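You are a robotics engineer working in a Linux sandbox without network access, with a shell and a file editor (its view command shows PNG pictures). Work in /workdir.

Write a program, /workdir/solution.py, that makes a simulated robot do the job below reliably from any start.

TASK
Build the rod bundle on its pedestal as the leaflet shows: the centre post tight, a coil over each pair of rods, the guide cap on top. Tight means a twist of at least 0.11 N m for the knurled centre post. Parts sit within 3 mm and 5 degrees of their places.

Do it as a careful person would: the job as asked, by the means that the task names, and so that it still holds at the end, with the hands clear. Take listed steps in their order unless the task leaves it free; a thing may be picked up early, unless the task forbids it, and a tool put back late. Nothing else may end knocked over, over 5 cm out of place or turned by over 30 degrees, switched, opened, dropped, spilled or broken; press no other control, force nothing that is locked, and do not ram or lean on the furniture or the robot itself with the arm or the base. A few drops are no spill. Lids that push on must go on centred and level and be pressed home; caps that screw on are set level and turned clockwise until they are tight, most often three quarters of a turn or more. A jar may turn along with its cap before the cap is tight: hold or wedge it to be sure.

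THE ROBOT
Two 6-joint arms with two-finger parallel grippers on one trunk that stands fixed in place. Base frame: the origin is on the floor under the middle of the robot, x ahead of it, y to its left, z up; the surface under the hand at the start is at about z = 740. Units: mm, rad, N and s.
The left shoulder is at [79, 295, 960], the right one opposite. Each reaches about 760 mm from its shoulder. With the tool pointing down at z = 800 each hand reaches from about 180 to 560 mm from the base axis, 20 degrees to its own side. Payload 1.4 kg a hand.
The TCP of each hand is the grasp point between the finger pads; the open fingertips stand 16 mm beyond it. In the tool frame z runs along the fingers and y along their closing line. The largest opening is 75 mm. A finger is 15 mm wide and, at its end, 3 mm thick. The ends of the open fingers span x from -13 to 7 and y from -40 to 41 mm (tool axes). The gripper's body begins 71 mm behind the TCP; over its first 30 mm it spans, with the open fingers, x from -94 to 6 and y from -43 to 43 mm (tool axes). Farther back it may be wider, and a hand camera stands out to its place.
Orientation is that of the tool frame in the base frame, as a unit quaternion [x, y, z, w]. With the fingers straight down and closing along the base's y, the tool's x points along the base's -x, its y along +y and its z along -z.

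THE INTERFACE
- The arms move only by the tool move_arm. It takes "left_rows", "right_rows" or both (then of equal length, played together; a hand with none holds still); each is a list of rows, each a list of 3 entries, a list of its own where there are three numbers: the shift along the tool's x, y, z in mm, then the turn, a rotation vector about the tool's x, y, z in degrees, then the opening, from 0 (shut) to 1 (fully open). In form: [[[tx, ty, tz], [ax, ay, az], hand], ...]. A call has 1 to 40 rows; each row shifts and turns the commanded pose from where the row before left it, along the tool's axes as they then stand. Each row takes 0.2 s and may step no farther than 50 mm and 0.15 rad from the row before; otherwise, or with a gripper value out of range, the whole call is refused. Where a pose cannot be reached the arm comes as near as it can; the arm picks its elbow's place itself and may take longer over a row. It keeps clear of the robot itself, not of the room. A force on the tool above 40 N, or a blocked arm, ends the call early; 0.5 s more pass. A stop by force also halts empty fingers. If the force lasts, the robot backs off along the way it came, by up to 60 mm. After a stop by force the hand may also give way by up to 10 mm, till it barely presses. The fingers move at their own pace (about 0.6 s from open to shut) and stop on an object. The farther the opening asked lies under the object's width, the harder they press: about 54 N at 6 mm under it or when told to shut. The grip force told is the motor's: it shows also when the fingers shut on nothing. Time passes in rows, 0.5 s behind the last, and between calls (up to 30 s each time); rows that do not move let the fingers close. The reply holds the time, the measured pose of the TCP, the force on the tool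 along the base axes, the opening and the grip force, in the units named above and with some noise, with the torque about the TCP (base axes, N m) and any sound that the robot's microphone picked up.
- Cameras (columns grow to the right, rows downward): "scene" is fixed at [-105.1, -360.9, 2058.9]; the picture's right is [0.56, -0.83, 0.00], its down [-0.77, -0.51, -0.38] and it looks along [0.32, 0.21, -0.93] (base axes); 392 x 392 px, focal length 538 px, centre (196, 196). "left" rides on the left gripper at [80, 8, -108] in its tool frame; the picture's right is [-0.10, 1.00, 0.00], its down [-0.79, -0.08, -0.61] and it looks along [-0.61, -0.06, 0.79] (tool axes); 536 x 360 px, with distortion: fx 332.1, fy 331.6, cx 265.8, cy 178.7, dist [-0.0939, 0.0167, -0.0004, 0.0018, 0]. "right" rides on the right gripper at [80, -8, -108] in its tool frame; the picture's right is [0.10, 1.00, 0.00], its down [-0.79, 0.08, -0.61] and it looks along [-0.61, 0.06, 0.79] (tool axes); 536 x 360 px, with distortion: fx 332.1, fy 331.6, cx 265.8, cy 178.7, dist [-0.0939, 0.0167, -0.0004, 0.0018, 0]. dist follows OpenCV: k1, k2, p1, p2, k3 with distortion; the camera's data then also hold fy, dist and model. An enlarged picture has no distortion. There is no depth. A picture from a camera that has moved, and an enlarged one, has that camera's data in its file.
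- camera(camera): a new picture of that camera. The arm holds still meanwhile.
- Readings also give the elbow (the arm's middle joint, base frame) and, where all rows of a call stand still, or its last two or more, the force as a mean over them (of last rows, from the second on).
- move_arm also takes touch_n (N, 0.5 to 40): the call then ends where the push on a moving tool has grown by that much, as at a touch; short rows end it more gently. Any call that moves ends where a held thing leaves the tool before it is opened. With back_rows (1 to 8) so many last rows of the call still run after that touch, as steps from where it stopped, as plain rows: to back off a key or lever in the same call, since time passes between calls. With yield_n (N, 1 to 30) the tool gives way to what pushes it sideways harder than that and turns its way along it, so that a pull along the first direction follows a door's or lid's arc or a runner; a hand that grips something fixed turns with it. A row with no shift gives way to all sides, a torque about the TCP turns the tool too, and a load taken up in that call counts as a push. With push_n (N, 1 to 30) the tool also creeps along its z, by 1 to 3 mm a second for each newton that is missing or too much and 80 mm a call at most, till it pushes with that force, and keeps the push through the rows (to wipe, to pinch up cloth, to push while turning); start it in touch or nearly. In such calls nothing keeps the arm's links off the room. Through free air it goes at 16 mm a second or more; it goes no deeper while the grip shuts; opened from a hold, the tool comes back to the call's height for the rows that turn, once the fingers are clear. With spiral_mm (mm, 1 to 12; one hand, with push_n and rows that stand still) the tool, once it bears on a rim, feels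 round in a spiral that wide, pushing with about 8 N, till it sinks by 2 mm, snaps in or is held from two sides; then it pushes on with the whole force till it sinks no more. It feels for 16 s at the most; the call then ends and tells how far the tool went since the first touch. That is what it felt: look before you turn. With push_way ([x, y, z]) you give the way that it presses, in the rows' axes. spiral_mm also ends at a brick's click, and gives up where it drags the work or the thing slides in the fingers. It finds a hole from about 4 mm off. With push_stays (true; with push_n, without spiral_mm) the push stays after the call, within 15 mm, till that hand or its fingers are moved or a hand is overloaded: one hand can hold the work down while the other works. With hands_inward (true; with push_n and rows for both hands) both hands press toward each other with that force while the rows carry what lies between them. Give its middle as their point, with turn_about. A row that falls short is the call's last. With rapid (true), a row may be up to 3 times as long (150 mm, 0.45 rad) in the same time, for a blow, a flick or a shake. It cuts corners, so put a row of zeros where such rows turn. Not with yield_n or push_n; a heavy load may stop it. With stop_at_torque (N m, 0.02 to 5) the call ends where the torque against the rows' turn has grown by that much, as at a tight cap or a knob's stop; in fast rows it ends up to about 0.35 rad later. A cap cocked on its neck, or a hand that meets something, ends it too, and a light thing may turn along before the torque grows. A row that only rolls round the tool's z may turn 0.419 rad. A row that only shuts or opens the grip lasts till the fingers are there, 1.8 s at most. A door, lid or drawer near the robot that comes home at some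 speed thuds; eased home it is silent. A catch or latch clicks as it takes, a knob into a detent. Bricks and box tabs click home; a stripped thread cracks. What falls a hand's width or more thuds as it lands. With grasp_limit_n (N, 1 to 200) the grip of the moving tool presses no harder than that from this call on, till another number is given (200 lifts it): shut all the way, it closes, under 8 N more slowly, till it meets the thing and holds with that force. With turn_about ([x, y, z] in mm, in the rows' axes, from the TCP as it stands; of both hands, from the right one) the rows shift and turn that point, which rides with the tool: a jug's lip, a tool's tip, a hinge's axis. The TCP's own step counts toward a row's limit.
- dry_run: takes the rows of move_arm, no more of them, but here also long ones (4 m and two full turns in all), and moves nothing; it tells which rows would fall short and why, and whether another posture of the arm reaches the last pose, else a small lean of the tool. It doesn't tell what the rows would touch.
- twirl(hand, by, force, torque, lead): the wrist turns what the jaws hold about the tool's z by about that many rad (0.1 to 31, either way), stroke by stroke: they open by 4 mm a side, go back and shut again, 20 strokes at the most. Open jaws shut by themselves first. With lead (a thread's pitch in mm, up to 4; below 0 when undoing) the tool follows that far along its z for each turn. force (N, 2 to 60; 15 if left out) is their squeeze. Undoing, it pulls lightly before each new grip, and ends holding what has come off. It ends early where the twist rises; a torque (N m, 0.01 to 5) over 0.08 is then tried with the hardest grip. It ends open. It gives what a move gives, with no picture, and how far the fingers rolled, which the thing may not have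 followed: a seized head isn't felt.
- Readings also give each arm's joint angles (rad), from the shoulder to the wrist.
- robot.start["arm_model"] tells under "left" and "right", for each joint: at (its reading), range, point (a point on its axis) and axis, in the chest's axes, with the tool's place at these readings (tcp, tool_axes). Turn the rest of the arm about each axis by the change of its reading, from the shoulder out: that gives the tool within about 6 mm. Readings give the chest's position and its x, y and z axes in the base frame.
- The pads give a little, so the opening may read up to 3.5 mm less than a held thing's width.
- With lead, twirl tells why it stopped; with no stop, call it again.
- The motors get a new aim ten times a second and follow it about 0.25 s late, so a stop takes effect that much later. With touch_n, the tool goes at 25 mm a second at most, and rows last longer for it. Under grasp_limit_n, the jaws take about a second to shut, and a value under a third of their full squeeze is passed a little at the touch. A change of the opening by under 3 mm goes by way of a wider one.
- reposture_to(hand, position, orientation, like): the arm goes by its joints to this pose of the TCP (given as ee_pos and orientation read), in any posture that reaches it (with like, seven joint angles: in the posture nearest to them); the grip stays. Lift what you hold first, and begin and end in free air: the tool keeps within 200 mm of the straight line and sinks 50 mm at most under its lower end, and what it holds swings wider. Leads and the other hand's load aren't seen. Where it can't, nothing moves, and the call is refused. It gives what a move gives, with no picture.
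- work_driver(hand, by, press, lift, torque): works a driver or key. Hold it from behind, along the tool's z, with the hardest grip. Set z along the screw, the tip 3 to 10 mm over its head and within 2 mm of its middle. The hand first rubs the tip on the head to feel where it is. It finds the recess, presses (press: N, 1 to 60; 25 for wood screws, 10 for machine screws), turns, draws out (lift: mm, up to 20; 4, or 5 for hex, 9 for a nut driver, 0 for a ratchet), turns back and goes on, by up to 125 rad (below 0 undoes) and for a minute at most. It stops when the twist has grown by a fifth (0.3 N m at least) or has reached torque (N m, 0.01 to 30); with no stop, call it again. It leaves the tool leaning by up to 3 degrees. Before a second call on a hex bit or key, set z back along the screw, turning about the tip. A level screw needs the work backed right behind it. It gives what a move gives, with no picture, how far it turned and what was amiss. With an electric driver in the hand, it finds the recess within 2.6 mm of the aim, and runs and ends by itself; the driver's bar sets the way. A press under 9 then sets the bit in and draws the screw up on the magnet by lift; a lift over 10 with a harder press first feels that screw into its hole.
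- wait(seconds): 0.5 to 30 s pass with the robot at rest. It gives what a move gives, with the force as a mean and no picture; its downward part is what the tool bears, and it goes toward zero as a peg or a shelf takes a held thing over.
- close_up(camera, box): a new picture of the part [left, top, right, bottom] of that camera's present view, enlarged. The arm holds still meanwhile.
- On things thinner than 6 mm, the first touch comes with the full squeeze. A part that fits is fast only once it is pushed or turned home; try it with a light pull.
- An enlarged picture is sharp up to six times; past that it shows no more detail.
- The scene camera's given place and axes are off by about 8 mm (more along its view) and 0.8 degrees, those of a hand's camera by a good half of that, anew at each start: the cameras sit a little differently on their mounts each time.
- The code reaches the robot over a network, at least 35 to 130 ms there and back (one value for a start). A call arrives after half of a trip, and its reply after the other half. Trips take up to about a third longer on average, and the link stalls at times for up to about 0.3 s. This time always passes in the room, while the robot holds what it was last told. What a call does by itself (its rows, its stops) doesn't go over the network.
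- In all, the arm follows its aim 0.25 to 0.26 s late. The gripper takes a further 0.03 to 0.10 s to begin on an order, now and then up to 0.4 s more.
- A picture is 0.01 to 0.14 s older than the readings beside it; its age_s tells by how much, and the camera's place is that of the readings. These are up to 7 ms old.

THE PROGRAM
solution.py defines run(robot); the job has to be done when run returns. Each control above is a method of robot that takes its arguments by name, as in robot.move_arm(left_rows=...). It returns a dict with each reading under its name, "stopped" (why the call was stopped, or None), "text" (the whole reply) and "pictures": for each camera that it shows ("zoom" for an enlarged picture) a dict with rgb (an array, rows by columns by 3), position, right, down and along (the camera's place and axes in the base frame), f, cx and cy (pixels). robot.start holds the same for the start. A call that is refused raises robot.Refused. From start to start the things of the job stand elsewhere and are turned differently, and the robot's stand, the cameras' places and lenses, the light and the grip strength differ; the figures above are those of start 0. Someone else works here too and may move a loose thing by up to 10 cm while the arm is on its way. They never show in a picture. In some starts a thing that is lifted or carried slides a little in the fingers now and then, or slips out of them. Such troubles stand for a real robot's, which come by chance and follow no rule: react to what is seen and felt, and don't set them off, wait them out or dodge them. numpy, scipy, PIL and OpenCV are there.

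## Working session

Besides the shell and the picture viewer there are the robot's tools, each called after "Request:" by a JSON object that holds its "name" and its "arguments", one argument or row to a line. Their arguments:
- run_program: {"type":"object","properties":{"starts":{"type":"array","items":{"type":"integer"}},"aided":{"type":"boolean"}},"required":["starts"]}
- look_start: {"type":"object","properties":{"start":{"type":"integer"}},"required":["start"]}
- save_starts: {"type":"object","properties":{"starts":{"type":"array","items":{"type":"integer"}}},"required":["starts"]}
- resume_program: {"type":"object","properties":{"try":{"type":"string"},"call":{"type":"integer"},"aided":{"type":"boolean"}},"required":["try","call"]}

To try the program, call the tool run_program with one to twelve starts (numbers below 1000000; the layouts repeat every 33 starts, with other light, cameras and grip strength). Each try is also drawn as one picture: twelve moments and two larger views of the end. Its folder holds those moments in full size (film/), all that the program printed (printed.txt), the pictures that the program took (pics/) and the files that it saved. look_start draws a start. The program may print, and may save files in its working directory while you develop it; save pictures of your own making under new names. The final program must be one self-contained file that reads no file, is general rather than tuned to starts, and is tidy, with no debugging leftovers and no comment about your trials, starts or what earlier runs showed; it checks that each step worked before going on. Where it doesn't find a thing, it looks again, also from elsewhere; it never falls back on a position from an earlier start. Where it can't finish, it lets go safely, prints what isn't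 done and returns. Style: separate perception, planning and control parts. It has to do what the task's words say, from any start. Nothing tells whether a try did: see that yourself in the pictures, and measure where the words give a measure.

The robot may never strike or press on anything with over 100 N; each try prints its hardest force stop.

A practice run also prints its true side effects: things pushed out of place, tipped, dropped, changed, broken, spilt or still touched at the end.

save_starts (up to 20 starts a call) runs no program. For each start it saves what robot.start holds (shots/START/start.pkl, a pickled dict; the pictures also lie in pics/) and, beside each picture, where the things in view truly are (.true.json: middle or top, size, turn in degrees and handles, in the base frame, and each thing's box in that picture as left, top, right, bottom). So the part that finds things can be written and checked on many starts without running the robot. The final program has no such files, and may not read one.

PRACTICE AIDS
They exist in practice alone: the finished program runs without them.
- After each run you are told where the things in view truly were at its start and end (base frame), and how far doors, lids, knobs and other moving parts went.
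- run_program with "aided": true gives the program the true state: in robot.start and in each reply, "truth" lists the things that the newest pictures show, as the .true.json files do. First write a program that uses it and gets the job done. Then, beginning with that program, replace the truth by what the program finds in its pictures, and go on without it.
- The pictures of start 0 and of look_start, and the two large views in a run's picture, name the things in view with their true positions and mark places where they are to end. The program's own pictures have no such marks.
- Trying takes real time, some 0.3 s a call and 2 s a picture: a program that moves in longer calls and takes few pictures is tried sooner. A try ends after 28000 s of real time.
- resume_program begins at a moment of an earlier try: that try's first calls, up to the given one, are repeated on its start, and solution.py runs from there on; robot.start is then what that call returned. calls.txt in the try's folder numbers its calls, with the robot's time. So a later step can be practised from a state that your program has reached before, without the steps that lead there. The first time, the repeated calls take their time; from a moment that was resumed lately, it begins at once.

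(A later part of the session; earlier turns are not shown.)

```bash
cd /workdir && cat src/d_vision.py src/e_finding.py
```

```text
# =====================================================================================
# Perception: pictures and the fitting of shapes to them
# =====================================================================================
def camera_pose(picture):
    axes = np.array([picture["right"], picture["down"], picture["along"]]).T
    return pose(Rotation.from_matrix(axes).as_matrix(), picture["position"])


class View:
    """An undistorted picture, the pose of its camera, which pixels are hidden, and what may hide more."""

    blockers = ()
    exact = False  # whether the camera's pose was put right by things in the picture

    def __init__(self, picture, camera):
        self.image = cv2.GaussianBlur(picture["rgb"].astype(np.float32), (0, 0), 0.8)
        self.focal, self.centre = picture["f"], np.array([picture["cx"], picture["cy"]]) - 0.5
        self.camera = camera
        self.hidden = np.zeros(self.image.shape[:2], np.uint8)

    @property
    def eye(self):
        return self.camera[:3, 3]

    def project(self, P):
        local = apply(inverse(self.camera), P)
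        return local[..., :2] / np.maximum(local[..., 2:], 1) * self.focal + self.centre

    def rays(self, pixels):
        flat = (np.asarray(pixels, float) - self.centre) / self.focal
        return unit(np.concatenate([flat, np.ones(flat.shape[:-1] + (1,))], -1)) @ self.camera[:3, :3].T

    def at_height(self, pixels, z):
        rays = self.rays(pixels)
        return self.eye + rays * (z - self.eye[2]) / np.minimum(rays[..., 2:], -1e-3)

    def scale(self, point):
        """Pixels per mm at a point."""
        return self.focal / max(apply(inverse(self.camera), point)[2], 1)

    def silhouette(self, pieces):
        mask = np.zeros_like(self.hidden)
        for piece in pieces:
            outline = cv2.convexHull(np.int32(np.clip(self.project(piece), -2e4, 2e4) * 16))
            cv2.fillConvexPoly(mask, outline, 1, shift=4)
        return mask

    def without(self, pieces, border=2):
        """The same view, with what these convex pieces cover counted as hidden."""
        other = copy(self)
        other.hidden = self.hidden | cv2.dilate(self.silhouette(pieces), np.ones((2 * border + 1,) * 2, np.uint8))
        return other

    def among(self, things):
        """The same view, with these things hiding whatever lies behind or within them."""
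        other = copy(self)
        other.blockers = things
        return other

    def patch(self, layer, point, mm, pixels):
        """A small square view around a point, and a layer of this picture as it lies in that view."""
        other, factor = copy(self), pixels / (mm * self.scale(point))
        offset = pixels / 2 - self.project(point) * factor
        other.focal, other.centre = self.focal * factor, self.centre * factor + offset
        other.hidden = np.zeros((pixels, pixels), np.uint8)
        smooth = cv2.GaussianBlur(np.float32(layer), (0, 0), 0.4 / factor)
        return other, cv2.warpAffine(smooth, np.c_[np.eye(2) * factor, offset], (pixels, pixels))

    def lookup(self, layer, pixels, outside=0):
        x, y = np.moveaxis(np.rint(pixels).astype(int), -1, 0)
        rows, columns = layer.shape
        inside = (x > 2) & (x < columns - 3) & (y > 2) & (y < rows - 3)
        return np.where(inside, layer[y.clip(0, rows - 1), x.clip(0, columns - 1)], outside)

    def shows(self, P):
        return self.lookup(self.hidden, self.project(P), 1) == 0


def visible_edges(view, shape, T):
    eye = apply(inverse(T), view.eye)
    edges = shape.edges(eye)
    edges = edges[view.shows(apply(T, edges[:, :3]))]
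    steps = np.r_[0.7, 1.5, 2.5, 4, 6, 8:60:3.0][:, None]
    toward_eye = edges[:, None, :3] + unit(eye - edges[:, :3])[:, None] * steps
    edges = edges[(shape.distance(toward_eye) > -0.12).all(1)]
    steps = np.arange(2, 150, 4.0)
    P = apply(T, edges[:, :3])
    toward_eye, free = P[:, None] + unit(view.eye - P)[:, None] * steps[:, None], np.ones(len(P), bool)
    for thing in view.blockers if len(P) else ():
        if distance(toward_eye[::4, ::2], thing.middle).min() < thing.shape.size / 2 + 10:
            free &= (thing.distance(toward_eye) > np.minimum(0.1 * steps - 0.7, 1.5)).all(1)
    return edges[free]


def match_edges(view, T, edges, window):
    """Seeks each edge along its normal in the picture; gives the place, the normal and a weight."""
    pixels = view.project(apply(T, edges[:, :3]))
    normal = unit((edges[:, 3:6] @ (inverse(view.camera) @ T)[:3, :3].T)[:, :2])
    offsets = np.arange(-window - 1, window + 1.01, 0.5)
    across = pixels[:, None] + normal[:, None] * offsets[:, None]
    along = normal[:, None, ::-1] * (-1.5, 1.5)
    profile = sum(cv2.remap(view.image, np.float32(across + k * along), None, cv2.INTER_CUBIC,
                            borderMode=cv2.BORDER_REPLICATE) for k in (-1, 0, 1)) / 3
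    slope, offsets = profile[:, 2:] - profile[:, :-2], offsets[1:-1]
    strength = np.where(edges[:, 6:].any(1)[:, None], np.einsum("nkc,nc->nk", slope, edges[:, 6:]),
                        np.linalg.norm(slope, axis=2) / 1.7)
    before, middle, after = strength[:, :-2], strength[:, 1:-1], strength[:, 2:]
    peaks = np.where((middle >= after) & (middle > before), np.maximum(middle, 0), 0)
    best = np.arange(len(edges)), np.argmax(np.sqrt(peaks) * np.exp(-0.5 * (offsets[1:-1] / window) ** 2), 1)
    refinement = 0.25 * (before - after)[best] / np.minimum((before - 2 * middle + after)[best], -1e-6)
    found = pixels + normal * (offsets[1:-1][best[1]] + refinement.clip(-0.5, 0.5))[:, None]
    return found, normal, np.where(peaks[best] > 1.2, np.minimum(peaks[best] / 4, 1), 0)


def fit_edges(view, thing):
    """The thing as this view shows it: its edges fitted to the picture, under its pose as a prior.

    A seventh unknown takes up the blur that makes all outlines look a little wider or narrower."""
    shape, T, swell = thing.shape, thing.pose, 0.0
    scale = view.scale(apply(T, shape.middle))
    prior = np.zeros((7, 7))
    prior[:6, :6], prior[6, 6] = np.linalg.inv(thing.cov), (0.25 + shape.blur * scale) ** -2
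    doubt = np.sqrt(np.trace(thing.cov[:3, :3]) / 3 + np.trace(thing.cov[3:, 3:]) / 3 * (shape.size / 4) ** 2)
    widest = np.clip(2 * doubt * scale, 4, np.clip(shape.size * scale / 12, 4, 22))
    for window in np.r_[np.geomspace(widest, 2, 3 + int(widest / 5)), 2]:
        edges = visible_edges(view, shape, T)
        if len(edges) < 12:
            return Thing(shape, thing.pose, thing.cov)
        found, normal, weight = match_edges(view, T, edges, window)
        for tolerance in np.maximum(window / np.array([1, 1.75, 2.5]), 0.8):
            to_camera = inverse(view.camera) @ T
            P = apply(to_camera, edges[:, :3])
            error = ((found - view.project(apply(T, edges[:, :3]))) * normal).sum(1) - swell
            slope = np.c_[normal, -(normal * P[:, :2]).sum(1) / P[:, 2]] * view.focal / P[:, 2:] @ to_camera[:3, :3]
            J = np.c_[slope, np.cross(edges[:, :3], slope), np.ones(len(P))]
            w = weight / (1 + (error / tolerance) ** 2) ** 2 / tolerance ** 2
            information = J.T @ (J * w[:, None]) + prior
            so_far = np.r_[untwist(inverse(thing.pose) @ T), swell]
            step = np.linalg.solve(information, J.T @ (w * error) - prior @ so_far)
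            T, swell = T @ twist(step[:6]), swell + step[6]
    met = (weight > 0.3) & (abs(error) < 1.2)
    return Thing(shape, T, np.linalg.inv(information)[:6, :6], float(met.mean()), int(met.sum()))


def merit(fit):
    """How much speaks for a fit: the edges that were found, less a part of those that weren't."""
    return fit.found * (1.7 - 0.7 / max(fit.score, 0.1))


def refit(view, thing, mm, degrees):
    """The thing as a further view shows it, given that it may seem to have moved by so much."""
    return fit_edges(view, Thing(thing.shape, thing.pose, thing.cov + spread(thing.pose, mm, degrees)))


def refit_nearby(view, thing, mm, degrees):
    """The same; where the fit is poor, the thing is also sought a little aside."""
    best = refit(view, thing, mm, degrees)
    if best.score < 0.75:
        fits = [refit(view, replace(thing, pose=shift(aside) @ thing.pose), mm, degrees)
                for aside in np.vstack([circle(3.5, (0, 0, 0), 6), circle(7, (0, 0, 0), 10)])]
        best = max([best] + fits, key=lambda fit: merit(fit) - distance(fit.middle, thing.middle))
    return best


# =====================================================================================
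# Perception: finding the things, and where the hands truly are
# =====================================================================================
def colour_features(image):
    """Red and blue against green, and brightness, all as logarithms."""
    logs = np.log(image + 2)
    return logs[..., 0] - logs[..., 1], logs[..., 2] - logs[..., 1], logs.mean(-1)


class Palette:
    """Tells colours apart relative to the green table, as each camera has a cast of its own."""

    def __init__(self, views):
        red, blue, light = colour_features(np.vstack([view.image for view in views]))
        green = (red > -0.5) & (red < -0.12) & (blue > -0.3) & (blue < 0) & (light > 3.5)
        self.red, self.blue, self.light = (np.median(feature[green]) for feature in (red, blue, light))

    def masks(self, view):
        red, blue, light = colour_features(view.image)
        red, blue = red - self.red, blue - self.blue
        table = (np.hypot(red, blue) < 0.09) & (view.hidden == 0)
        light = light - (np.percentile(light[table], 70) if table.mean() > 0.03 else self.light)
        copper = (red > 0.47) & (blue < -0.1)
        cream = (red > 0.17) & (red < 0.4) & (blue > -0.16) & (blue < 0.03) & (light > -0.25)
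        near_copper = cv2.dilate(np.uint8(copper), np.ones((5, 5), np.uint8)) > 0
        masks = {"table": table, "copper": copper, "cream": cream, "blue": blue > 0.7,
                 "brass": (red > 0.15) & (blue < -0.16) & ~near_copper,
                 "white": (red > 0.12) & (blue > 0.04) & (blue < 0.25) & (light > -0.4),
                 "black": (red > 0.08) & (blue > 0.03) & (blue < 0.36) & (light < -0.55)}
        return {name: mask & (view.hidden == 0) for name, mask in masks.items()}


def blob_places(view, mask, shape):
    """Middles of the patches of a mask that have about the size of this shape."""
    mask = cv2.morphologyEx(np.uint8(mask), cv2.MORPH_CLOSE, np.ones((3, 3), np.uint8))
    mask = cv2.morphologyEx(mask, cv2.MORPH_OPEN, np.ones((3, 3), np.uint8))
    _, _, stats, centres = cv2.connectedComponentsWithStats(mask)
    stand = shape.standing(shape.postures[0], TABLE_Z)
    places = []
    for area, centre in zip(stats[1:, cv2.CC_STAT_AREA], centres[1:]):
        place = view.at_height(centre, apply(stand, shape.middle)[2])
        if area > 12 and distance(place, view.eye) < 750:
            expected = view.silhouette(Thing(shape, shift(place * (1, 1, 0)) @ stand).pieces()).sum()
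            if 0.2 * expected < area < 3.5 * expected:
                places.append(place)
    return places


def outline_guesses(view, mask, shape, place, stands):
    """Poses over the origin, each moved to where its outline covers the mask best near a place.

    Gives those poses, how much they cover, and what share of their outline that is."""
    likely = np.where(view.hidden, 0, np.where(mask, 1, -0.7))
    patch, likely = view.patch(likely, place, 2.2 * shape.size, 110)
    guesses = []
    for stand in stands:
        height = apply(stand, shape.middle)[2]
        middle = patch.at_height((55, 55), height)
        outline = patch.silhouette(Thing(shape, shift(middle * (1, 1, 0)) @ stand).pieces())
        cover = cv2.matchTemplate(likely, np.float32(outline[20:90, 20:90]), cv2.TM_CCORR)
        _, best, _, corner = cv2.minMaxLoc(cover)
        middle = patch.at_height(np.add(corner, 35), height)
        guesses.append((shift(middle * (1, 1, 0)) @ stand, best, best / max(outline.sum(), 1)))
    return [np.array(column) for column in zip(*guesses)]


def best_spin(view, fit):
    """A fit in that turn about its axis which shows the small marks best."""
    turned = [fit.pose @ turn("z", spin * DEG) for spin in fit.shape.spins]
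    return max((fit_edges(view, Thing(fit.shape, T, spread(T, 1.5, (3, 3, 8), T))) for T in turned),
               key=lambda other: other.score) if len(turned) > 1 else fit


def recognise(view, mask, shape, place, postures, floors, tries=4):
    """The best fit of a shape near a place; its score is for both edges and colour."""
    stands = [shape.standing(posture, floor) for posture in postures for floor in floors]
    poses, covers, shares = outline_guesses(view, mask, shape, place, stands)
    order = np.argsort(-covers)[:tries]
    if shares[order[0]] < 0.1:
        return None
    fits = [fit_edges(view, Thing(shape, T, spread(T, (4, 4, 3 + len(floors)), shape.wobble))) for T in poses[order]]
    best = best_spin(view, fits[np.argmax([fit.score for fit in fits] + covers[order] / covers.max())])
    outline = (view.silhouette(best.pieces()) > 0) & (view.hidden == 0)
    best.score *= min(1.0, mask[outline].sum() / (0.45 * outline.sum() + 1))
    return best


def fit_in_all(views, thing):
    """A thing fitted to several views in turn, with the mean of their scores."""
    fits = [thing]
    for view in views * 2:
        fits.append(refit(view, fits[-1], 0.7, 0.5))
    fits = fits[-len(views):]
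    return replace(fits[-1], score=np.mean([fit.score for fit in fits]), found=sum(fit.found for fit in fits))


def recognise_anyhow(views, shape, place):
    """The best fit of a shape near a place, in any posture and at any height, from views with their masks."""
    heights = place[2] + np.arange(-30, 31, 4.0)
    around = np.stack(grid(*[np.linspace(-0.7, 0.7, 25) * shape.size] * 2, heights - place[2]), -1) + place
    inside = np.all([view.lookup(masks[shape.colour] | (view.hidden > 0), view.project(around), True)
                     for view, masks in views], axis=0)
    inside &= np.any([view.lookup(masks[shape.colour], view.project(around)) for view, masks in views], axis=0)
    if not inside.any():
        return None
    middle = np.median(around[inside], axis=0)
    stands = rise(middle[2]) @ shape.any_postures @ shift(-shape.middle)
    guesses = [outline_guesses(view, masks[shape.colour] & (view.hidden == 0), shape, middle, stands) for view, masks in views]
    order = np.argsort(-sum(covers / max(covers.max(), 1) for _, covers, _ in guesses))[:16]
    views = [view for view, _ in views]
    starts = [best_spin(views[0], fit_edges(views[0], Thing(shape, T, spread(T, 5, 10)))) for T in guesses[0][0][order]]
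    return max((fit_in_all(views, start) for start in starts), key=merit)


def find_fingertips(view, opening):
    """How far the fingers are shifted from where the camera's given place would have them."""
    shape = Fingertips(opening)
    edges = shape.edges(view.eye)
    shifts = shift(np.stack(grid(*[np.arange(-18, 18.1, 1.5)] * 3), -1))
    light = colour_features(view.image)[2]
    contrast = sum(side * view.lookup(light, view.project(apply(shifts, edges[:, :3] + side * edges[:, 3:6])))
                   for side in (1, -1))
    T = shifts[np.argmax(contrast.clip(-0.5, 0.5).mean(1))]
    return fit_edges(view, Thing(shape, T, spread(T, 3, 0.01)))


def find_leaflet(views):
    """The leaflet's pose from pairs of a view and its masks: white within its border, table around it."""
    half, along = LEAFLET.WIDTH / 2, np.linspace(-0.9, 0.9, 13) * LEAFLET.WIDTH / 2
    heights = np.linspace(15, 200, 7)

    def border(gap):
        front = np.c_[0 * along - gap, along, 0 * along] if gap > 0 else LEAFLET.sheet(along, 0 * along - gap)
        return np.vstack([front, LEAFLET.sheet(*grid((-half - gap, half + gap), heights))])

    best = np.array([600.0, 0, 0])
    for steps, counts, gap in (((12, 20, 5 * DEG), (18, 15, 3), 14), ((3, 4, 1.25 * DEG), (6, 7, 4), 5)):
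        x, y, yaw = grid(*[b + s * np.arange(-n, n + 1) for b, s, n in zip(best, steps, counts)])
        poses = shift(np.c_[x, y, 0 * x + TABLE_Z]) @ turn("z", yaw)
        inner, outer = apply(poses, border(-gap)), apply(poses, border(gap))
        votes = sum((view.lookup(masks["white"], view.project(inner)) & view.lookup(masks["table"], view.project(outer)))
                    .sum(1) for view, masks in views)
        winners = votes >= 0.95 * votes.max()
        best = np.array([x[winners].mean(), y[winners].mean(), yaw[winners].mean()])
    return Thing(LEAFLET, shift((best[0], best[1], TABLE_Z)) @ turn("z", best[2]), fitted=True)


def table_bounds(views):
    """The least and greatest x and y at which the table is seen."""
    points = []
    for view, masks in views:
        solid = cv2.erode(np.uint8(masks["table"]), np.ones((7, 7), np.uint8))
        points.append(view.at_height(np.argwhere(solid[::3, ::3])[:, ::-1] * 3, TABLE_Z))
    return np.percentile(np.vstack(points)[:, :2], (0.1, 99.9), axis=0)


def bare_spots(views):
    """Places on the table, each with the radius within which nothing but table was seen."""
    x, y = np.arange(150, 700, 10), np.arange(-600, 600, 10)
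    cells = np.stack(grid(x, y, [TABLE_Z]), -1)
    bare = np.any([view.lookup(masks["table"], view.project(cells)) for view, masks in views], axis=0)
    room = cv2.distanceTransform(np.pad(np.uint8(bare).reshape(len(x), -1), 1), cv2.DIST_L2, 5)[1:-1, 1:-1]
    return np.c_[cells, 10 * room.ravel()][bare]


def update_stock(scene, views, shape, upset=False):
    """Brings the loose things of one kind up to date with wide views, given as pairs with their masks."""
    alike = (PEDESTAL, COLLAR) if shape in (RACK, COLLAR) or not upset else ()
    backdrop = [box_corners(*scene.SHELF)] + [piece for thing in scene.things for piece in thing.pieces()
                                              if thing.fitted and thing.shape in (LEAFLET, shape, *alike)]
    views = [(view.without(backdrop, 4), masks) for view, masks in views]
    places, near = [], 12 + shape.size / 4
    for view, masks in views:
        mask = masks[shape.colour] & (view.hidden == 0)
        places += [(view, mask, place) for place in blob_places(view, mask, shape) if scene.on_table(place)]
    for thing in scene.loose(shape):
        in_view = any(distance(view.eye, thing.middle) < 450 and view.shows(apply(thing.pose, shape.corners)).all()
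                      for view, _ in views)
        if in_view and not thing.inspected and all(distance(place[:2], thing.middle[:2]) > near for *_, place in places):
            scene.things.remove(thing)
    places.sort(key=lambda entry: -entry[0].shows(circle(shape.size / 2, entry[2], 12)).mean()
                + distance(entry[0].eye, entry[2]) / 1000)
    tried = []
    for view, mask, place in places:
        known = [thing for thing in scene.loose(shape) if distance(place[:2], thing.middle[:2]) < near]
        if any(thing.score > 0.7 for thing in known) or sum(distance(place, old) < near for old in tried) > 1:
            continue
        tried.append(place)
        postures, floors = (shape.all_postures, scene.floors(shape, place)) if upset else (shape.postures, scene.floors())
        fit = recognise(view, mask, shape, place, postures, floors, 3)
        if fit and fit.score > (0.25 if upset else 0.35) + 0.12 * scene.letdowns(fit):
            rivals = [fit] + [thing for thing in scene.loose(shape) if distance(fit.middle, thing.middle) < near]
            scene.things = [thing for thing in scene.things if thing not in rivals]
            scene.things.append(max(rivals, key=lambda thing: thing.score))
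    for thing in sorted(scene.loose(shape), key=lambda thing: thing.score):
        if scene.missing(shape) < 0:
            scene.things.remove(thing)


def racked_rods(rack):
    poses = [shift(apply(rack.pose, place - UP * RACK.DEPTH)) for place in RACK.PLACES]
    return [Thing(ROD, T, spread(T, 0.7, (1.5, 1.5, 0.1))) for T in poses]


def bar_likeness(view):
    """For each pixel, from 0 to 1, how clearly it lies on a dark bar about as wide as a rod."""
    size = int(5 * ROD.RADIUS * view.scale(view.at_height(view.centre, TABLE_Z))) | 1
    dark = cv2.morphologyEx(np.log(view.image[..., 2] + 2), cv2.MORPH_BLACKHAT,
                            cv2.getStructuringElement(cv2.MORPH_ELLIPSE, (size, size)))
    return np.clip(dark / 0.2, 0, 1) * (view.hidden == 0)


def trace_rod(scene, views, view, pixel):
    """The rod whose nose one of the views shows at a pixel, along whichever way all of them show a bar."""
    postures = all_ways(steepest=120, step=3)
    ray, poses = view.rays(pixel), []
    for floor in scene.floors(ROD, view.at_height(pixel, TABLE_Z)) + [TABLE_Z]:
        height = floor + ROD.RADIUS + np.maximum(*np.outer((ROD.BLUE, ROD.BLUE - ROD.LENGTH), postures[:, 2, 2]))
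        poses.append(shift(view.eye + np.outer((height - view.eye[2]) / ray[2], ray)) @ postures @ rise(-ROD.BLUE))
    poses = np.vstack(poses)
    body, beyond = (apply(poses, np.outer(heights, UP)) for heights in (np.arange(3, 96, 6), (-9, -15, -21)))
    votes = 0
    for other, masks in views:
        bars = bar_likeness(other)
        votes += (other.lookup(bars, other.project(body)).sum(1) - other.lookup(bars, other.project(beyond)).sum(1)
                  + 6 * other.lookup(masks["blue"], other.project(apply(poses, [UP * ROD.BLUE])[:, 0])))
    fits = [fit_edges(view, Thing(ROD, T, spread(T, 3, (5, 5, 0.1), T @ rise(ROD.BLUE))))
            for T in poses[np.argsort(-votes)[:6]]]
    return max(fits, key=merit)


def update_rods(scene, views):
    """Brings the loose rods up to date: those whose noses are seen over the rack, and any that have strayed."""
    backdrop = [box_corners(*scene.SHELF)] + scene.fitted(LEAFLET)[0].pieces()
    views = [(view.without(backdrop, 4), dict(masks, blue=cv2.dilate(np.uint8(masks["blue"]), np.ones((7, 7), np.uint8))))
             for view, masks in views]
    for rod in [rod for rack in scene.loose(RACK) for rod in racked_rods(rack)]:
        nose = apply(rod.pose, UP * ROD.BLUE)
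        votes = [view.lookup(masks["blue"], view.project(nose)) for view, masks in views if view.shows(nose)]
        if votes:
            scene.things = [thing for thing in scene.things
                            if thing.shape is not ROD or distance(thing.middle, rod.middle) > 15]
            scene.things += [rod] if np.mean(votes) > 0.6 else []
    for view, masks in views:
        noses = [apply(thing.pose, circle(7, UP * ROD.NOSE, 8).tolist() + circle(7, UP * ROD.LENGTH, 8).tolist())
                 for thing in scene.things if thing.shape is ROD]
        _, _, stats, centres = cv2.connectedComponentsWithStats(masks["blue"] * (view.without(noses, 5).hidden == 0))
        for area, centre in zip(stats[1:, cv2.CC_STAT_AREA], centres[1:]):
            place = view.at_height(centre, TABLE_Z)
            if scene.missing(ROD) > 0 and scene.on_table(place) and 100 < area / view.scale(place) ** 2 < 900:
                fit = trace_rod(scene, views, view, centre)
                if fit.score > 0.5 + 0.1 * scene.letdowns(fit) and fit.found > 25:
                    scene.things.append(fit)


def pinched(shape, T, frame):
    """A part that was at T in the tool's frame, once the pads have squared and centred it."""
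    point = apply(frame, PAD)
    T = turned_about(T, aligning(T[:3, 2], T[:3, 2] * (1, 0, 1)), apply(T, point))
    T = shift(-apply(T, point) * (0, 1, 0)) @ T
    return Thing(shape, T, spread(T, (1.5, 0.5, 1.0), (1.0, 2.5, 2.5), shift(PAD)))


def nose_slide(view, blue, T):
    """How far a rod that was at T has slid along itself, going by where its blue nose is seen."""
    heights, slides = np.arange(92.5, 126), np.arange(-25.0, 13)
    radii = np.interp(heights, (ROD.TAPER, ROD.LENGTH), (ROD.RADIUS, ROD.TIP))
    facing = unit(apply(inverse(T), view.eye) * (1, 1, 0))
    P = apply(T @ rise(slides), np.outer(radii, facing) + np.outer(heights, UP))
    seen, nose = view.lookup(blue, view.project(P)), (heights > ROD.NOSE) & (heights < ROD.LENGTH)
    votes = np.where(nose, 2 * seen - view.shows(P), -seen).sum(1)
    best = np.argmax(votes)
    return slides[best] if votes[best] > max(votes[abs(slides) < 2].max() + 2, 6) else 0.0


def fit_held(view, masks, tool, held):
    """The part in a hand, in the tool's frame.  Where it isn't as before, it is sought slid and swung."""
    T = tool @ held.pose
    loose = spread(T, (2, 0.5, 2), (1, 4, 3), tool @ shift(PAD))
    slid = nose_slide(view, masks["blue"], T) if held.shape is ROD else 0.0
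    T = T @ rise(slid)
    best = fit_edges(view, Thing(held.shape, T, loose if slid else held.cov + loose / 50))
    slides = (0,) if held.shape is ROD else range(-15, 16, 5)
    for enough, gain, slides, swings in ((0.93, 6, (0,), (0,)), (0.7, 15, slides, range(-30, 31, 6))):
        if best.score < enough:
            starts = [turned_about(T @ rise(float(slide)), twist(np.r_[0, 0, 0, tool[:3, 1] * swing * DEG]), apply(tool, PAD))
                      for slide, swing in zip(*grid(slides, swings))]
            fit = max((fit_edges(view, Thing(held.shape, start, loose)) for start in starts), key=merit)
            fit = fit_edges(view, Thing(held.shape, fit.pose, loose))
            if merit(fit) > merit(best) + gain:
                best = fit
    return replace(best, pose=inverse(tool) @ best.pose)


@dataclass
class Sighting:
    """The pedestal as fitted in the frame of a tool, and the joint angles at the time."""

    kinematics: Kinematics
    joints: np.ndarray
    pedestal: Thing


def calibrate(sightings):
    """Fits the errors of the arms so that all sightings agree on a level pedestal; gives that pedestal."""
    groups = []
    first = sightings[0].kinematics.tool(sightings[0].joints) @ sightings[0].pedestal.pose
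    start = np.r_[first[:2, 3], np.arctan2(first[1, 0], first[0, 0])]
    for kinematics in {sighting.kinematics: None for sighting in sightings}:
        own = [sighting for sighting in sightings if sighting.kinematics is kinematics]
        q = np.array([sighting.joints for sighting in own])
        seen, weights = [], []
        for sighting, tool in zip(own, kinematics.tool(q)):
            T = sighting.pedestal.pose
            quarter = QUARTERS[np.argmax((tool @ T @ QUARTERS)[:, :3, 0] @ first[:3, 0])]
            cov = sighting.pedestal.cov + spread(T, 0.35, 0.12)
            seen.append((T, inverse(quarter)))
            weights.append(np.linalg.cholesky(np.linalg.inv(cov)).T)
        groups.append((kinematics, q, kinematics.gravity_torque(q), *np.swapaxes(seen, 0, 1), np.array(weights)))

    def pedestal_pose(x):
        return shift((x[0], x[1], TABLE_Z + PEDESTAL.HEIGHT)) @ turn("z", x[2])

    def residuals(x):
        parts = [x[3:]]
        for (kinematics, q, torque, seen, quarters, weights), errors in zip(groups, x[3:].reshape(-1, 24)):
            kinematics.errors = errors * kinematics.ERROR_SIZE
            miss = untwist(inverse(kinematics.tool(q, torque) @ seen) @ pedestal_pose(x) @ quarters)
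            miss = np.einsum("nij,nj->ni", weights, miss)
            parts.append((miss / (1 + (miss ** 2).sum(1, keepdims=True) / 25) ** 0.25).ravel())
        return np.concatenate(parts)

    x = least_squares(residuals, np.r_[start, np.zeros(24 * len(groups))], x_scale="jac").x
    misfit = np.sqrt(np.mean(residuals(x)[len(x) - 3:] ** 2))
    return Thing(PEDESTAL, pedestal_pose(x), spread(pedestal_pose(x), 0.3, 0.1), 1 / max(misfit, 1), fitted=True)
```

```bash
cd /workdir && sed -n 1,330p src/f_planning.py
```

```text
# =====================================================================================
# Planning
# =====================================================================================
class Setback(Exception):
    """A step didn't go as planned; it may be tried again."""


class Scene:
    """What is known to be in the way."""

    SHELF = np.array([0.0, 0.0, 826.0]), np.array([165.0, 440.0, 36.0])  # the plate that the arms stand on
    MOUNT = (60.0, 300.0), 68.0, 1010.0  # the left arm's foot on it: place, radius, top
    FAR = 40.0  # greater gaps than this aren't told apart

    def __init__(self):
        self.things = []
        self.bounds = np.array([(-np.inf, -np.inf), (np.inf, np.inf)])
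        self.spots = np.zeros((0, 4))
        self.gone = []  # things that weren't there at a closer look

    def loose(self, shape):
        return [thing for thing in self.things if thing.shape is shape and not thing.fitted]

    def fitted(self, shape):
        return [thing for thing in self.things if thing.shape is shape and thing.fitted]

    @property
    def bases(self):
        """The things whose poses are so well known that a camera's pose may be taken from them."""
        return [thing for thing in self.fitted(PEDESTAL) + self.fitted(COLLAR) if thing.score]

    def missing(self, shape):
        return shape.count - sum(thing.shape is shape for thing in self.things)

    def rods_in(self, rack):
        return [rod for rod in self.loose(ROD) if rack.shape is RACK and rack.distance(apply(rod.pose, 8 * UP)) < 0]

    def holder(self, part):
        """The rack for a rod that stands in it, else the part itself."""
        return next((rack for rack in self.loose(RACK) if part in self.rods_in(rack)), part)

    def forget(self, thing):
        """Drops a thing that isn't where it was, with all that may have been moved along with it."""
        self.gone.append(thing)
        holder = self.holder(thing)
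        self.things = [other for other in self.things if other not in [holder, *self.rods_in(holder)]]

    def letdowns(self, thing):
        """How often a closer look has found no such thing at this place."""
        return sum(old.shape is thing.shape and distance(old.middle, thing.middle) < 20 for old in self.gone)

    def floors(self, shape=None, point=None):
        """Heights of what a thing may lie on: the table or a board, and the tops of what stands near a point."""
        floors = [TABLE_Z + 4]
        for thing in self.things if shape else ():
            if distance(point[:2], thing.pose[:2, 3]) < thing.shape.size / 2 and thing.shape is not shape:
                if thing.shape in (PEDESTAL, RACK, COLLAR):
                    floors.append(thing.pose[2, 3])
                elif thing.shape is ROD and shape is CAP:
                    floors.append(thing.top[2])
        return sorted({2.0 * round(floor / 2) for floor in floors})

    def on_table(self, point):
        return np.all((point[:2] > self.bounds[0] + 10) & (point[:2] < self.bounds[1] - 10))

    def body_distance(self, P):
        """Distance to the room that the robot keeps free around itself."""
        (x, y), radius, top = self.MOUNT
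        feet = joined_distance(np.hypot(P[:, 0] - x, abs(P[:, 1]) - y) - radius, P[:, 2] - top)
        return np.minimum(box_distance(P, *self.SHELF) - 8, feet)

    def gap_to_things(self, spheres, ignore=()):
        """The least gap to anything but the table, for each set of spheres (..., n, 4)."""
        centres, radii = spheres.reshape(-1, 4)[:, :3], spheres[..., 3].ravel()
        low, high = np.array(centres.T - radii, order="C"), np.array(centres.T + radii, order="C")
        gaps = np.minimum(self.bounds[1, 1] - high[1], self.FAR)
        solids = [(apply(thing.pose, thing.shape.corners), thing.distance) for thing in self.things if thing not in ignore]
        for corners, gap in solids + [(box_corners(self.SHELF[0], self.SHELF[1] + (8, 8, 150)), self.body_distance)]:
            near = np.flatnonzero(low[2] < corners[:, 2].max() + self.FAR)
            for axis in (1, 0):
                near = near[(low[axis, near] < corners[:, axis].max() + self.FAR)
                            & (high[axis, near] > corners[:, axis].min() - self.FAR)]
            if len(near):
                gaps[near] = np.minimum(gaps[near], gap(centres[near]) - radii[near])
        return gaps.reshape(spheres.shape[:-1]).min(-1)

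    def unhidden(self, view, target):
        """The view, with the things that may stand in front of a target counted as hidden."""
        reach, height = distance(view.eye, target.middle), target.middle[2]
        return view.without([piece for thing in self.things if thing is not target
                             for piece in thing.pieces()
                             if distance(view.eye, piece).min() < reach and piece[:, 2].max() > height + 1
                             and apply(inverse(view.camera), piece)[:, 2].min() > 20])


def gap_to_table(spheres):
    """The big spheres also keep over the flat things that lie on the table."""
    radii = spheres[..., 3]
    return (spheres[..., 2] - TABLE_Z - radii - np.where(radii > 10, 15, 0)).min(-1)


def carried(T, spheres):
    """Spheres (n, 4) at each of the poses T."""
    centres = apply(T, spheres[:, :3])
    return np.concatenate([centres, np.broadcast_to(spheres[:, 3:], centres.shape[:-1] + (1,))], -1)


def hand_spheres(arm, q, opening, load=None):
    """Spheres for the hand, the forearm and a load (a thing in the tool's frame) at joint angles q."""
    spheres = arm.gripper.spheres(opening)
    if load is not None:
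        spheres = np.vstack([spheres, load.shape.spheres(load.pose)])
    return np.concatenate([carried(arm.kinematics.tool(q), spheres), arm_spheres(arm.kinematics, q)], -2)


def hand_clearance(scene, arm, q, opening=0.0):
    """The room that a hand has on its way.  It keeps well over the table, where things may have been moved."""
    spheres = hand_spheres(arm, q, max(opening, arm.opening, arm.width), arm.held)
    return np.minimum(scene.gap_to_things(spheres), 0.3 * gap_to_table(spheres))


def height_to_clear(scene, arm, opening):
    """How far a hand has to rise to be free of things, also while its fingers go to another opening."""
    heights = np.arange(0, 131, 10.0)
    q = arm.kinematics.joints(rise(heights) @ arm.tool)
    gaps = np.min([scene.gap_to_things(hand_spheres(arm, q, wide, arm.held))
                   for wide in np.linspace(arm.width, opening, 5)], axis=0)
    in_reach = np.cumprod((arm.kinematics.margin(q) > 0.03) | (heights == 0))
    return heights[np.argmax(np.where(in_reach, np.minimum(gaps, 3), -np.inf))]


def joint_line(kinematics, a, b, step, angle=0.13):
    """Joint angles from a to b, so dense that the tool shifts by at most step and turns by at most angle."""
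    tools = kinematics.ideal_tool(np.linspace(a, b, 9))
    moves = untwist(inverse(tools[:-1]) @ tools[1:])
    need = 8 * max(np.linalg.norm(moves[:, :3], axis=1).max() / step, np.linalg.norm(moves[:, 3:], axis=1).max() / angle)
    return np.linspace(a, b, int(need) + 2)[1:]


def tool_line(kinematics, a, b, step):
    """Joint angles that take the tool straight from pose a to pose b."""
    move = untwist(inverse(a) @ b)
    count = int(max(np.linalg.norm(move[:3]) / step, np.linalg.norm(move[3:]) / 0.1)) + 1
    return kinematics.joints(a @ twist(np.outer(np.arange(1, count + 1) / count, move)))


def plan_route(scene, arm, goal, wanted=18.0):
    """Corners of a free route in joint space.  At each end it may go up, or first sideways and then up."""
    kinematics = arm.kinematics

    def gaps(q):
        return hand_clearance(scene, arm, q)

    def exits(q, floor):
        """Ways out of one end, as (length, joint angles along the way)."""
        tool, found = kinematics.tool(q), []
        for aside in np.vstack([np.zeros(3), circle(65, (0, 0, 0), 8)]):
            moved = shift(aside) @ tool
            path = np.vstack([q, tool_line(kinematics, tool, moved, 9), tool_line(kinematics, moved, rise(199.0) @ moved, 12.5)])
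            good = np.cumprod((kinematics.margin(path) > min(0.03, kinematics.margin(q))) & (gaps(path) > floor)).sum()
            for up in (0, 2, 4, 6, 9, 12, 16):
                if len(path) - 16 + up <= good:
                    found.append((1.5 * np.linalg.norm(aside) + 12.5 * up, path[:len(path) - 16 + up]))
        return found or [(0.0, q[None])]

    ends = [min(wanted, gap) for gap in gaps(np.array([arm.joints, goal]))]

    def shortfall(a, b, step):
        path = joint_line(kinematics, a, b, step, step / 120)
        places = kinematics.tool(path)[:, :3, 3]
        need = np.min([gap - 1.5 + 0.15 * distance(places, kinematics.tool(q)[:3, 3])
                       for gap, q in zip(ends, (arm.joints, goal))], axis=0)
        return (np.minimum(need, wanted) - gaps(path)).max()

    if shortfall(arm.joints, goal, 10) <= 0:
        return [goal[None]]
    pairs = [(a + b, out, into) for a, out in exits(arm.joints, ends[0] - 2.5) for b, into in exits(goal, ends[1] - 2.5)]
    pairs.sort(key=lambda pair: pair[0])
    best = (np.inf, None)
    for via in ([], [arm.raised((arm.joints[0] + goal[0]) / 2)]):
        for _, out, into in pairs[:40] + pairs[40::max(1, len(pairs) // 80)]:
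            corners = [out[-1], *via, into[-1]]
            if max(shortfall(a, b, 35) for a, b in zip(corners, corners[1:])) < best[0]:
                lack = max(shortfall(a, b, 10) for a, b in zip(corners, corners[1:]))
                best = min(best, (lack, [out, *[q[None] for q in via], into[-1:], into[::-1]]), key=lambda b: b[0])
                if lack <= 0:
                    return best[1]
    if best[0] > wanted - 6:
        raise Setback("no free route")
    return best[1]


def viewpoints(scene, arm, point, ranges, gap=25.0):
    """Joint angles from which the hand's camera sees a point past the fingers, and the ways it then looks."""
    kinematics = arm.kinematics
    heading = np.arctan2(*(point - kinematics.base)[1::-1])
    yaw, pitch, across, up, reach = grid(np.arange(-75, 76, 25), np.arange(-30, 41, 14), (-0.25, 0, 0.25),
                                         (-0.12, -0.3), ranges)
    hands = hand_down(heading + yaw * DEG, pitch * DEG)
    seen = apply(arm.mount, unit(np.c_[across, up, 1 + 0 * up]) * reach[:, None])
    tools = pose(hands[:, :3, :3], point - np.einsum("nij,nj->ni", hands[:, :3, :3], seen))
    q = kinematics.joints(tools)
    good = np.flatnonzero(kinematics.margin(q) > 0.12)
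    eyes = (tools[good] @ arm.mount)[:, :3, 3]
    sight = np.linspace(eyes, point, 16, axis=1)[:, :-3]
    open_view = scene.gap_to_things(np.concatenate([sight, 0 * sight[..., :1]], -1),
                                    [thing for thing in scene.things if thing.shape is not LEAFLET]) > 5
    good, eyes = good[open_view], eyes[open_view]
    free = np.concatenate([hand_clearance(scene, arm, part, Gripper.FULL) > gap for part in np.array_split(q[good], 8)])
    return q[good[free]], unit(point - eyes[free])


def spread_out(q, count):
    """So many of these joint angles, as unlike as can be, in the order of the wrist's roll."""
    if not len(q):
        return q
    scaled = q / (q.std(0) + 0.1)
    chosen = [int(np.argmax(distance(scaled, scaled.mean(0))))]
    while len(chosen) < min(count, len(q)):
        chosen.append(int(np.argmax(distance(scaled[:, None], scaled[chosen]).min(1))))
    return q[sorted(chosen, key=lambda i: q[i, 5])]


LIFT = 45.0    # the hand comes down on a part from this height, and lifts it as far
HOVER = 22.0   # the gap under a part when it is lined up with its seat
RELEASE = 6.0  # how much wider than a part the fingers open to let it go
STROKE_STEP = 7  # degrees between the poses of a stroke
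RELAY = 3.0    # the cost of setting a part down on its way
RUN_UP = 7.0   # how far before a part the fingers come down to push it


@dataclass(eq=False)
class Seat:
    """Where a part is to go: a place in the frame of a base, or of the world where there is no base."""

    shape: Shape
    base: Thing
    place: np.ndarray
    entry: float = 0.0   # how far above the place the part first meets what it goes into or onto
    drops: tuple = (0,)  # how far it may be left to slide home by itself
    rods: tuple = ()     # the rods that it slides over
    part: Thing = None

    @property
    def pose(self):
        return self.place if self.base is None else self.base.pose @ self.place

    def height(self, part):
        """How far the underside of a part is above where it is to be."""
        return (apply(part.pose, self.shape.foot) - apply(self.pose, self.shape.foot))[2]

    @property
    def offset(self):
        """How far the part lies aside, along the seat's axes."""
        return apply(inverse(self.pose), self.part.pose[:3, 3]) * (1, 1, 0)

    @property
    def skew(self):
        """How far the part is turned about the upright."""
        return untwist(inverse(self.pose) @ self.part.pose)[5]

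    @property
    def measured(self):
        """Whether the part has been seen in the seat, and sharply enough to tell how it sits."""
        return self.part.score > 0 and (self.shape is not COIL or self.part.cov[5, 5] < (0.75 * DEG) ** 2)

    def doubt(self):
        """Forgets how the part was seen to sit."""
        self.part.pose = self.pose if self.shape.limits else self.part.pose
        self.part.cov, self.part.score = spread(self.pose, *self.shape.play, self.pose), 0.0

    def clear_height(self, drop):
        """How far above its place at the seat the hand goes when it has let go."""
        return max(self.entry + HOVER + 3, drop + LIFT)


def plan_seats(scene, arms, shape):
    """The seats for the parts of one kind, in the order in which they are best filled."""
    if shape is COLLAR:
        return [Seat(COLLAR, scene.fitted(PEDESTAL)[0], rise(PEDESTAL.SOCKET_HEIGHT + COLLAR.DISC), COLLAR.FOOT)]
    collar, rods = scene.fitted(COLLAR)[0], scene.fitted(ROD)
    tips, top = ROD.LENGTH - COLLAR.DEPTH, COLLAR.HUB + POST.LENGTH
    if shape is POST:
        return [Seat(POST, collar, rise(COLLAR.HUB + POST.THREAD), COLLAR.STUD - COLLAR.HUB - POST.THREAD)]
    if shape is CAP:
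        return [Seat(CAP, collar, rise(top + CAP.DISC), tips - top, rods=rods)]
    if shape is ROD:
        stock = np.mean([rod.middle for rod in scene.loose(ROD) or [collar]], axis=0)
        shoulder = min((arm.kinematics.base for arm in arms), key=lambda base: distance(base, stock))
        seats = [Seat(ROD, collar, shift(hole - UP * COLLAR.DEPTH), COLLAR.DEPTH, (0, 8)) for hole in HOLES]
        return sorted(seats, key=lambda seat: -distance(seat.pose[:3, 3], shoulder))
    seats = [Seat(COIL, collar, Q @ shift((PAIR_RADIUS, 0, COIL.HALF)), tips, range(0, 81, 8)) for Q in QUARTERS]
    for seat in seats:
        seat.rods = sorted(rods, key=lambda rod: distance(rod.middle, seat.pose[:3, 3]))[:2]
    return sorted(seats, key=lambda seat: seat.pose[:3, 3] @ (-1, 0.3, 0))


@dataclass
class Grasp:
    cost: float
    arm: "Arm"
    frame: np.ndarray  # of the tool, in the part's frame
    width: float
    opening: float


def working_costs(scene, arm, tools, heights, opening, part=None):
    """What it costs to work at each tool pose and straight above it; infinite without reach or room."""
    _, first, same = np.unique(np.rint(tools[:, :3] * (300, 300, 300, 3)).reshape(-1, 12) + 0.0, axis=0,
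                               return_index=True, return_inverse=True)
    tools, costs = tools[first], np.full(len(first), np.inf)
    q = arm.kinematics.joints(rise(heights)[:, None] @ tools)
    margin = arm.kinematics.margin(q).min(0)
    good = np.flatnonzero((margin > 0.07) & (tools[:, 2, 2] < 0.1))
    spheres = hand_spheres(arm, q[:, good], opening)
    room, tight = scene.gap_to_things(spheres, [part]).min(0), gap_to_table(spheres).min(0)
    if part is not None:
        tight = np.minimum(tight, (part.distance(spheres[..., :3]) - spheres[..., 3]).min((0, 2)))
    lean = angle_between(tools[good, :3, 2], -UP)
    cost = (0.22 / margin[good]) ** 2 + 10 / np.maximum(room, 0.1) + 2 / np.maximum(tight, 0.1) + (lean / 0.8) ** 2
    costs[good] = np.where((room > 1.2) & (tight > 0.8), cost + arm.reluctance(q[-1, good]), np.inf)
    return costs[same.ravel()]


def sight_costs(scene, arm, tools, point, part=None):
    """What it costs that the camera, at each tool pose, sees a point badly or not at all."""
    cameras = tools @ arm.mount
    seen = apply(inverse(cameras), [point])[:, 0]
```

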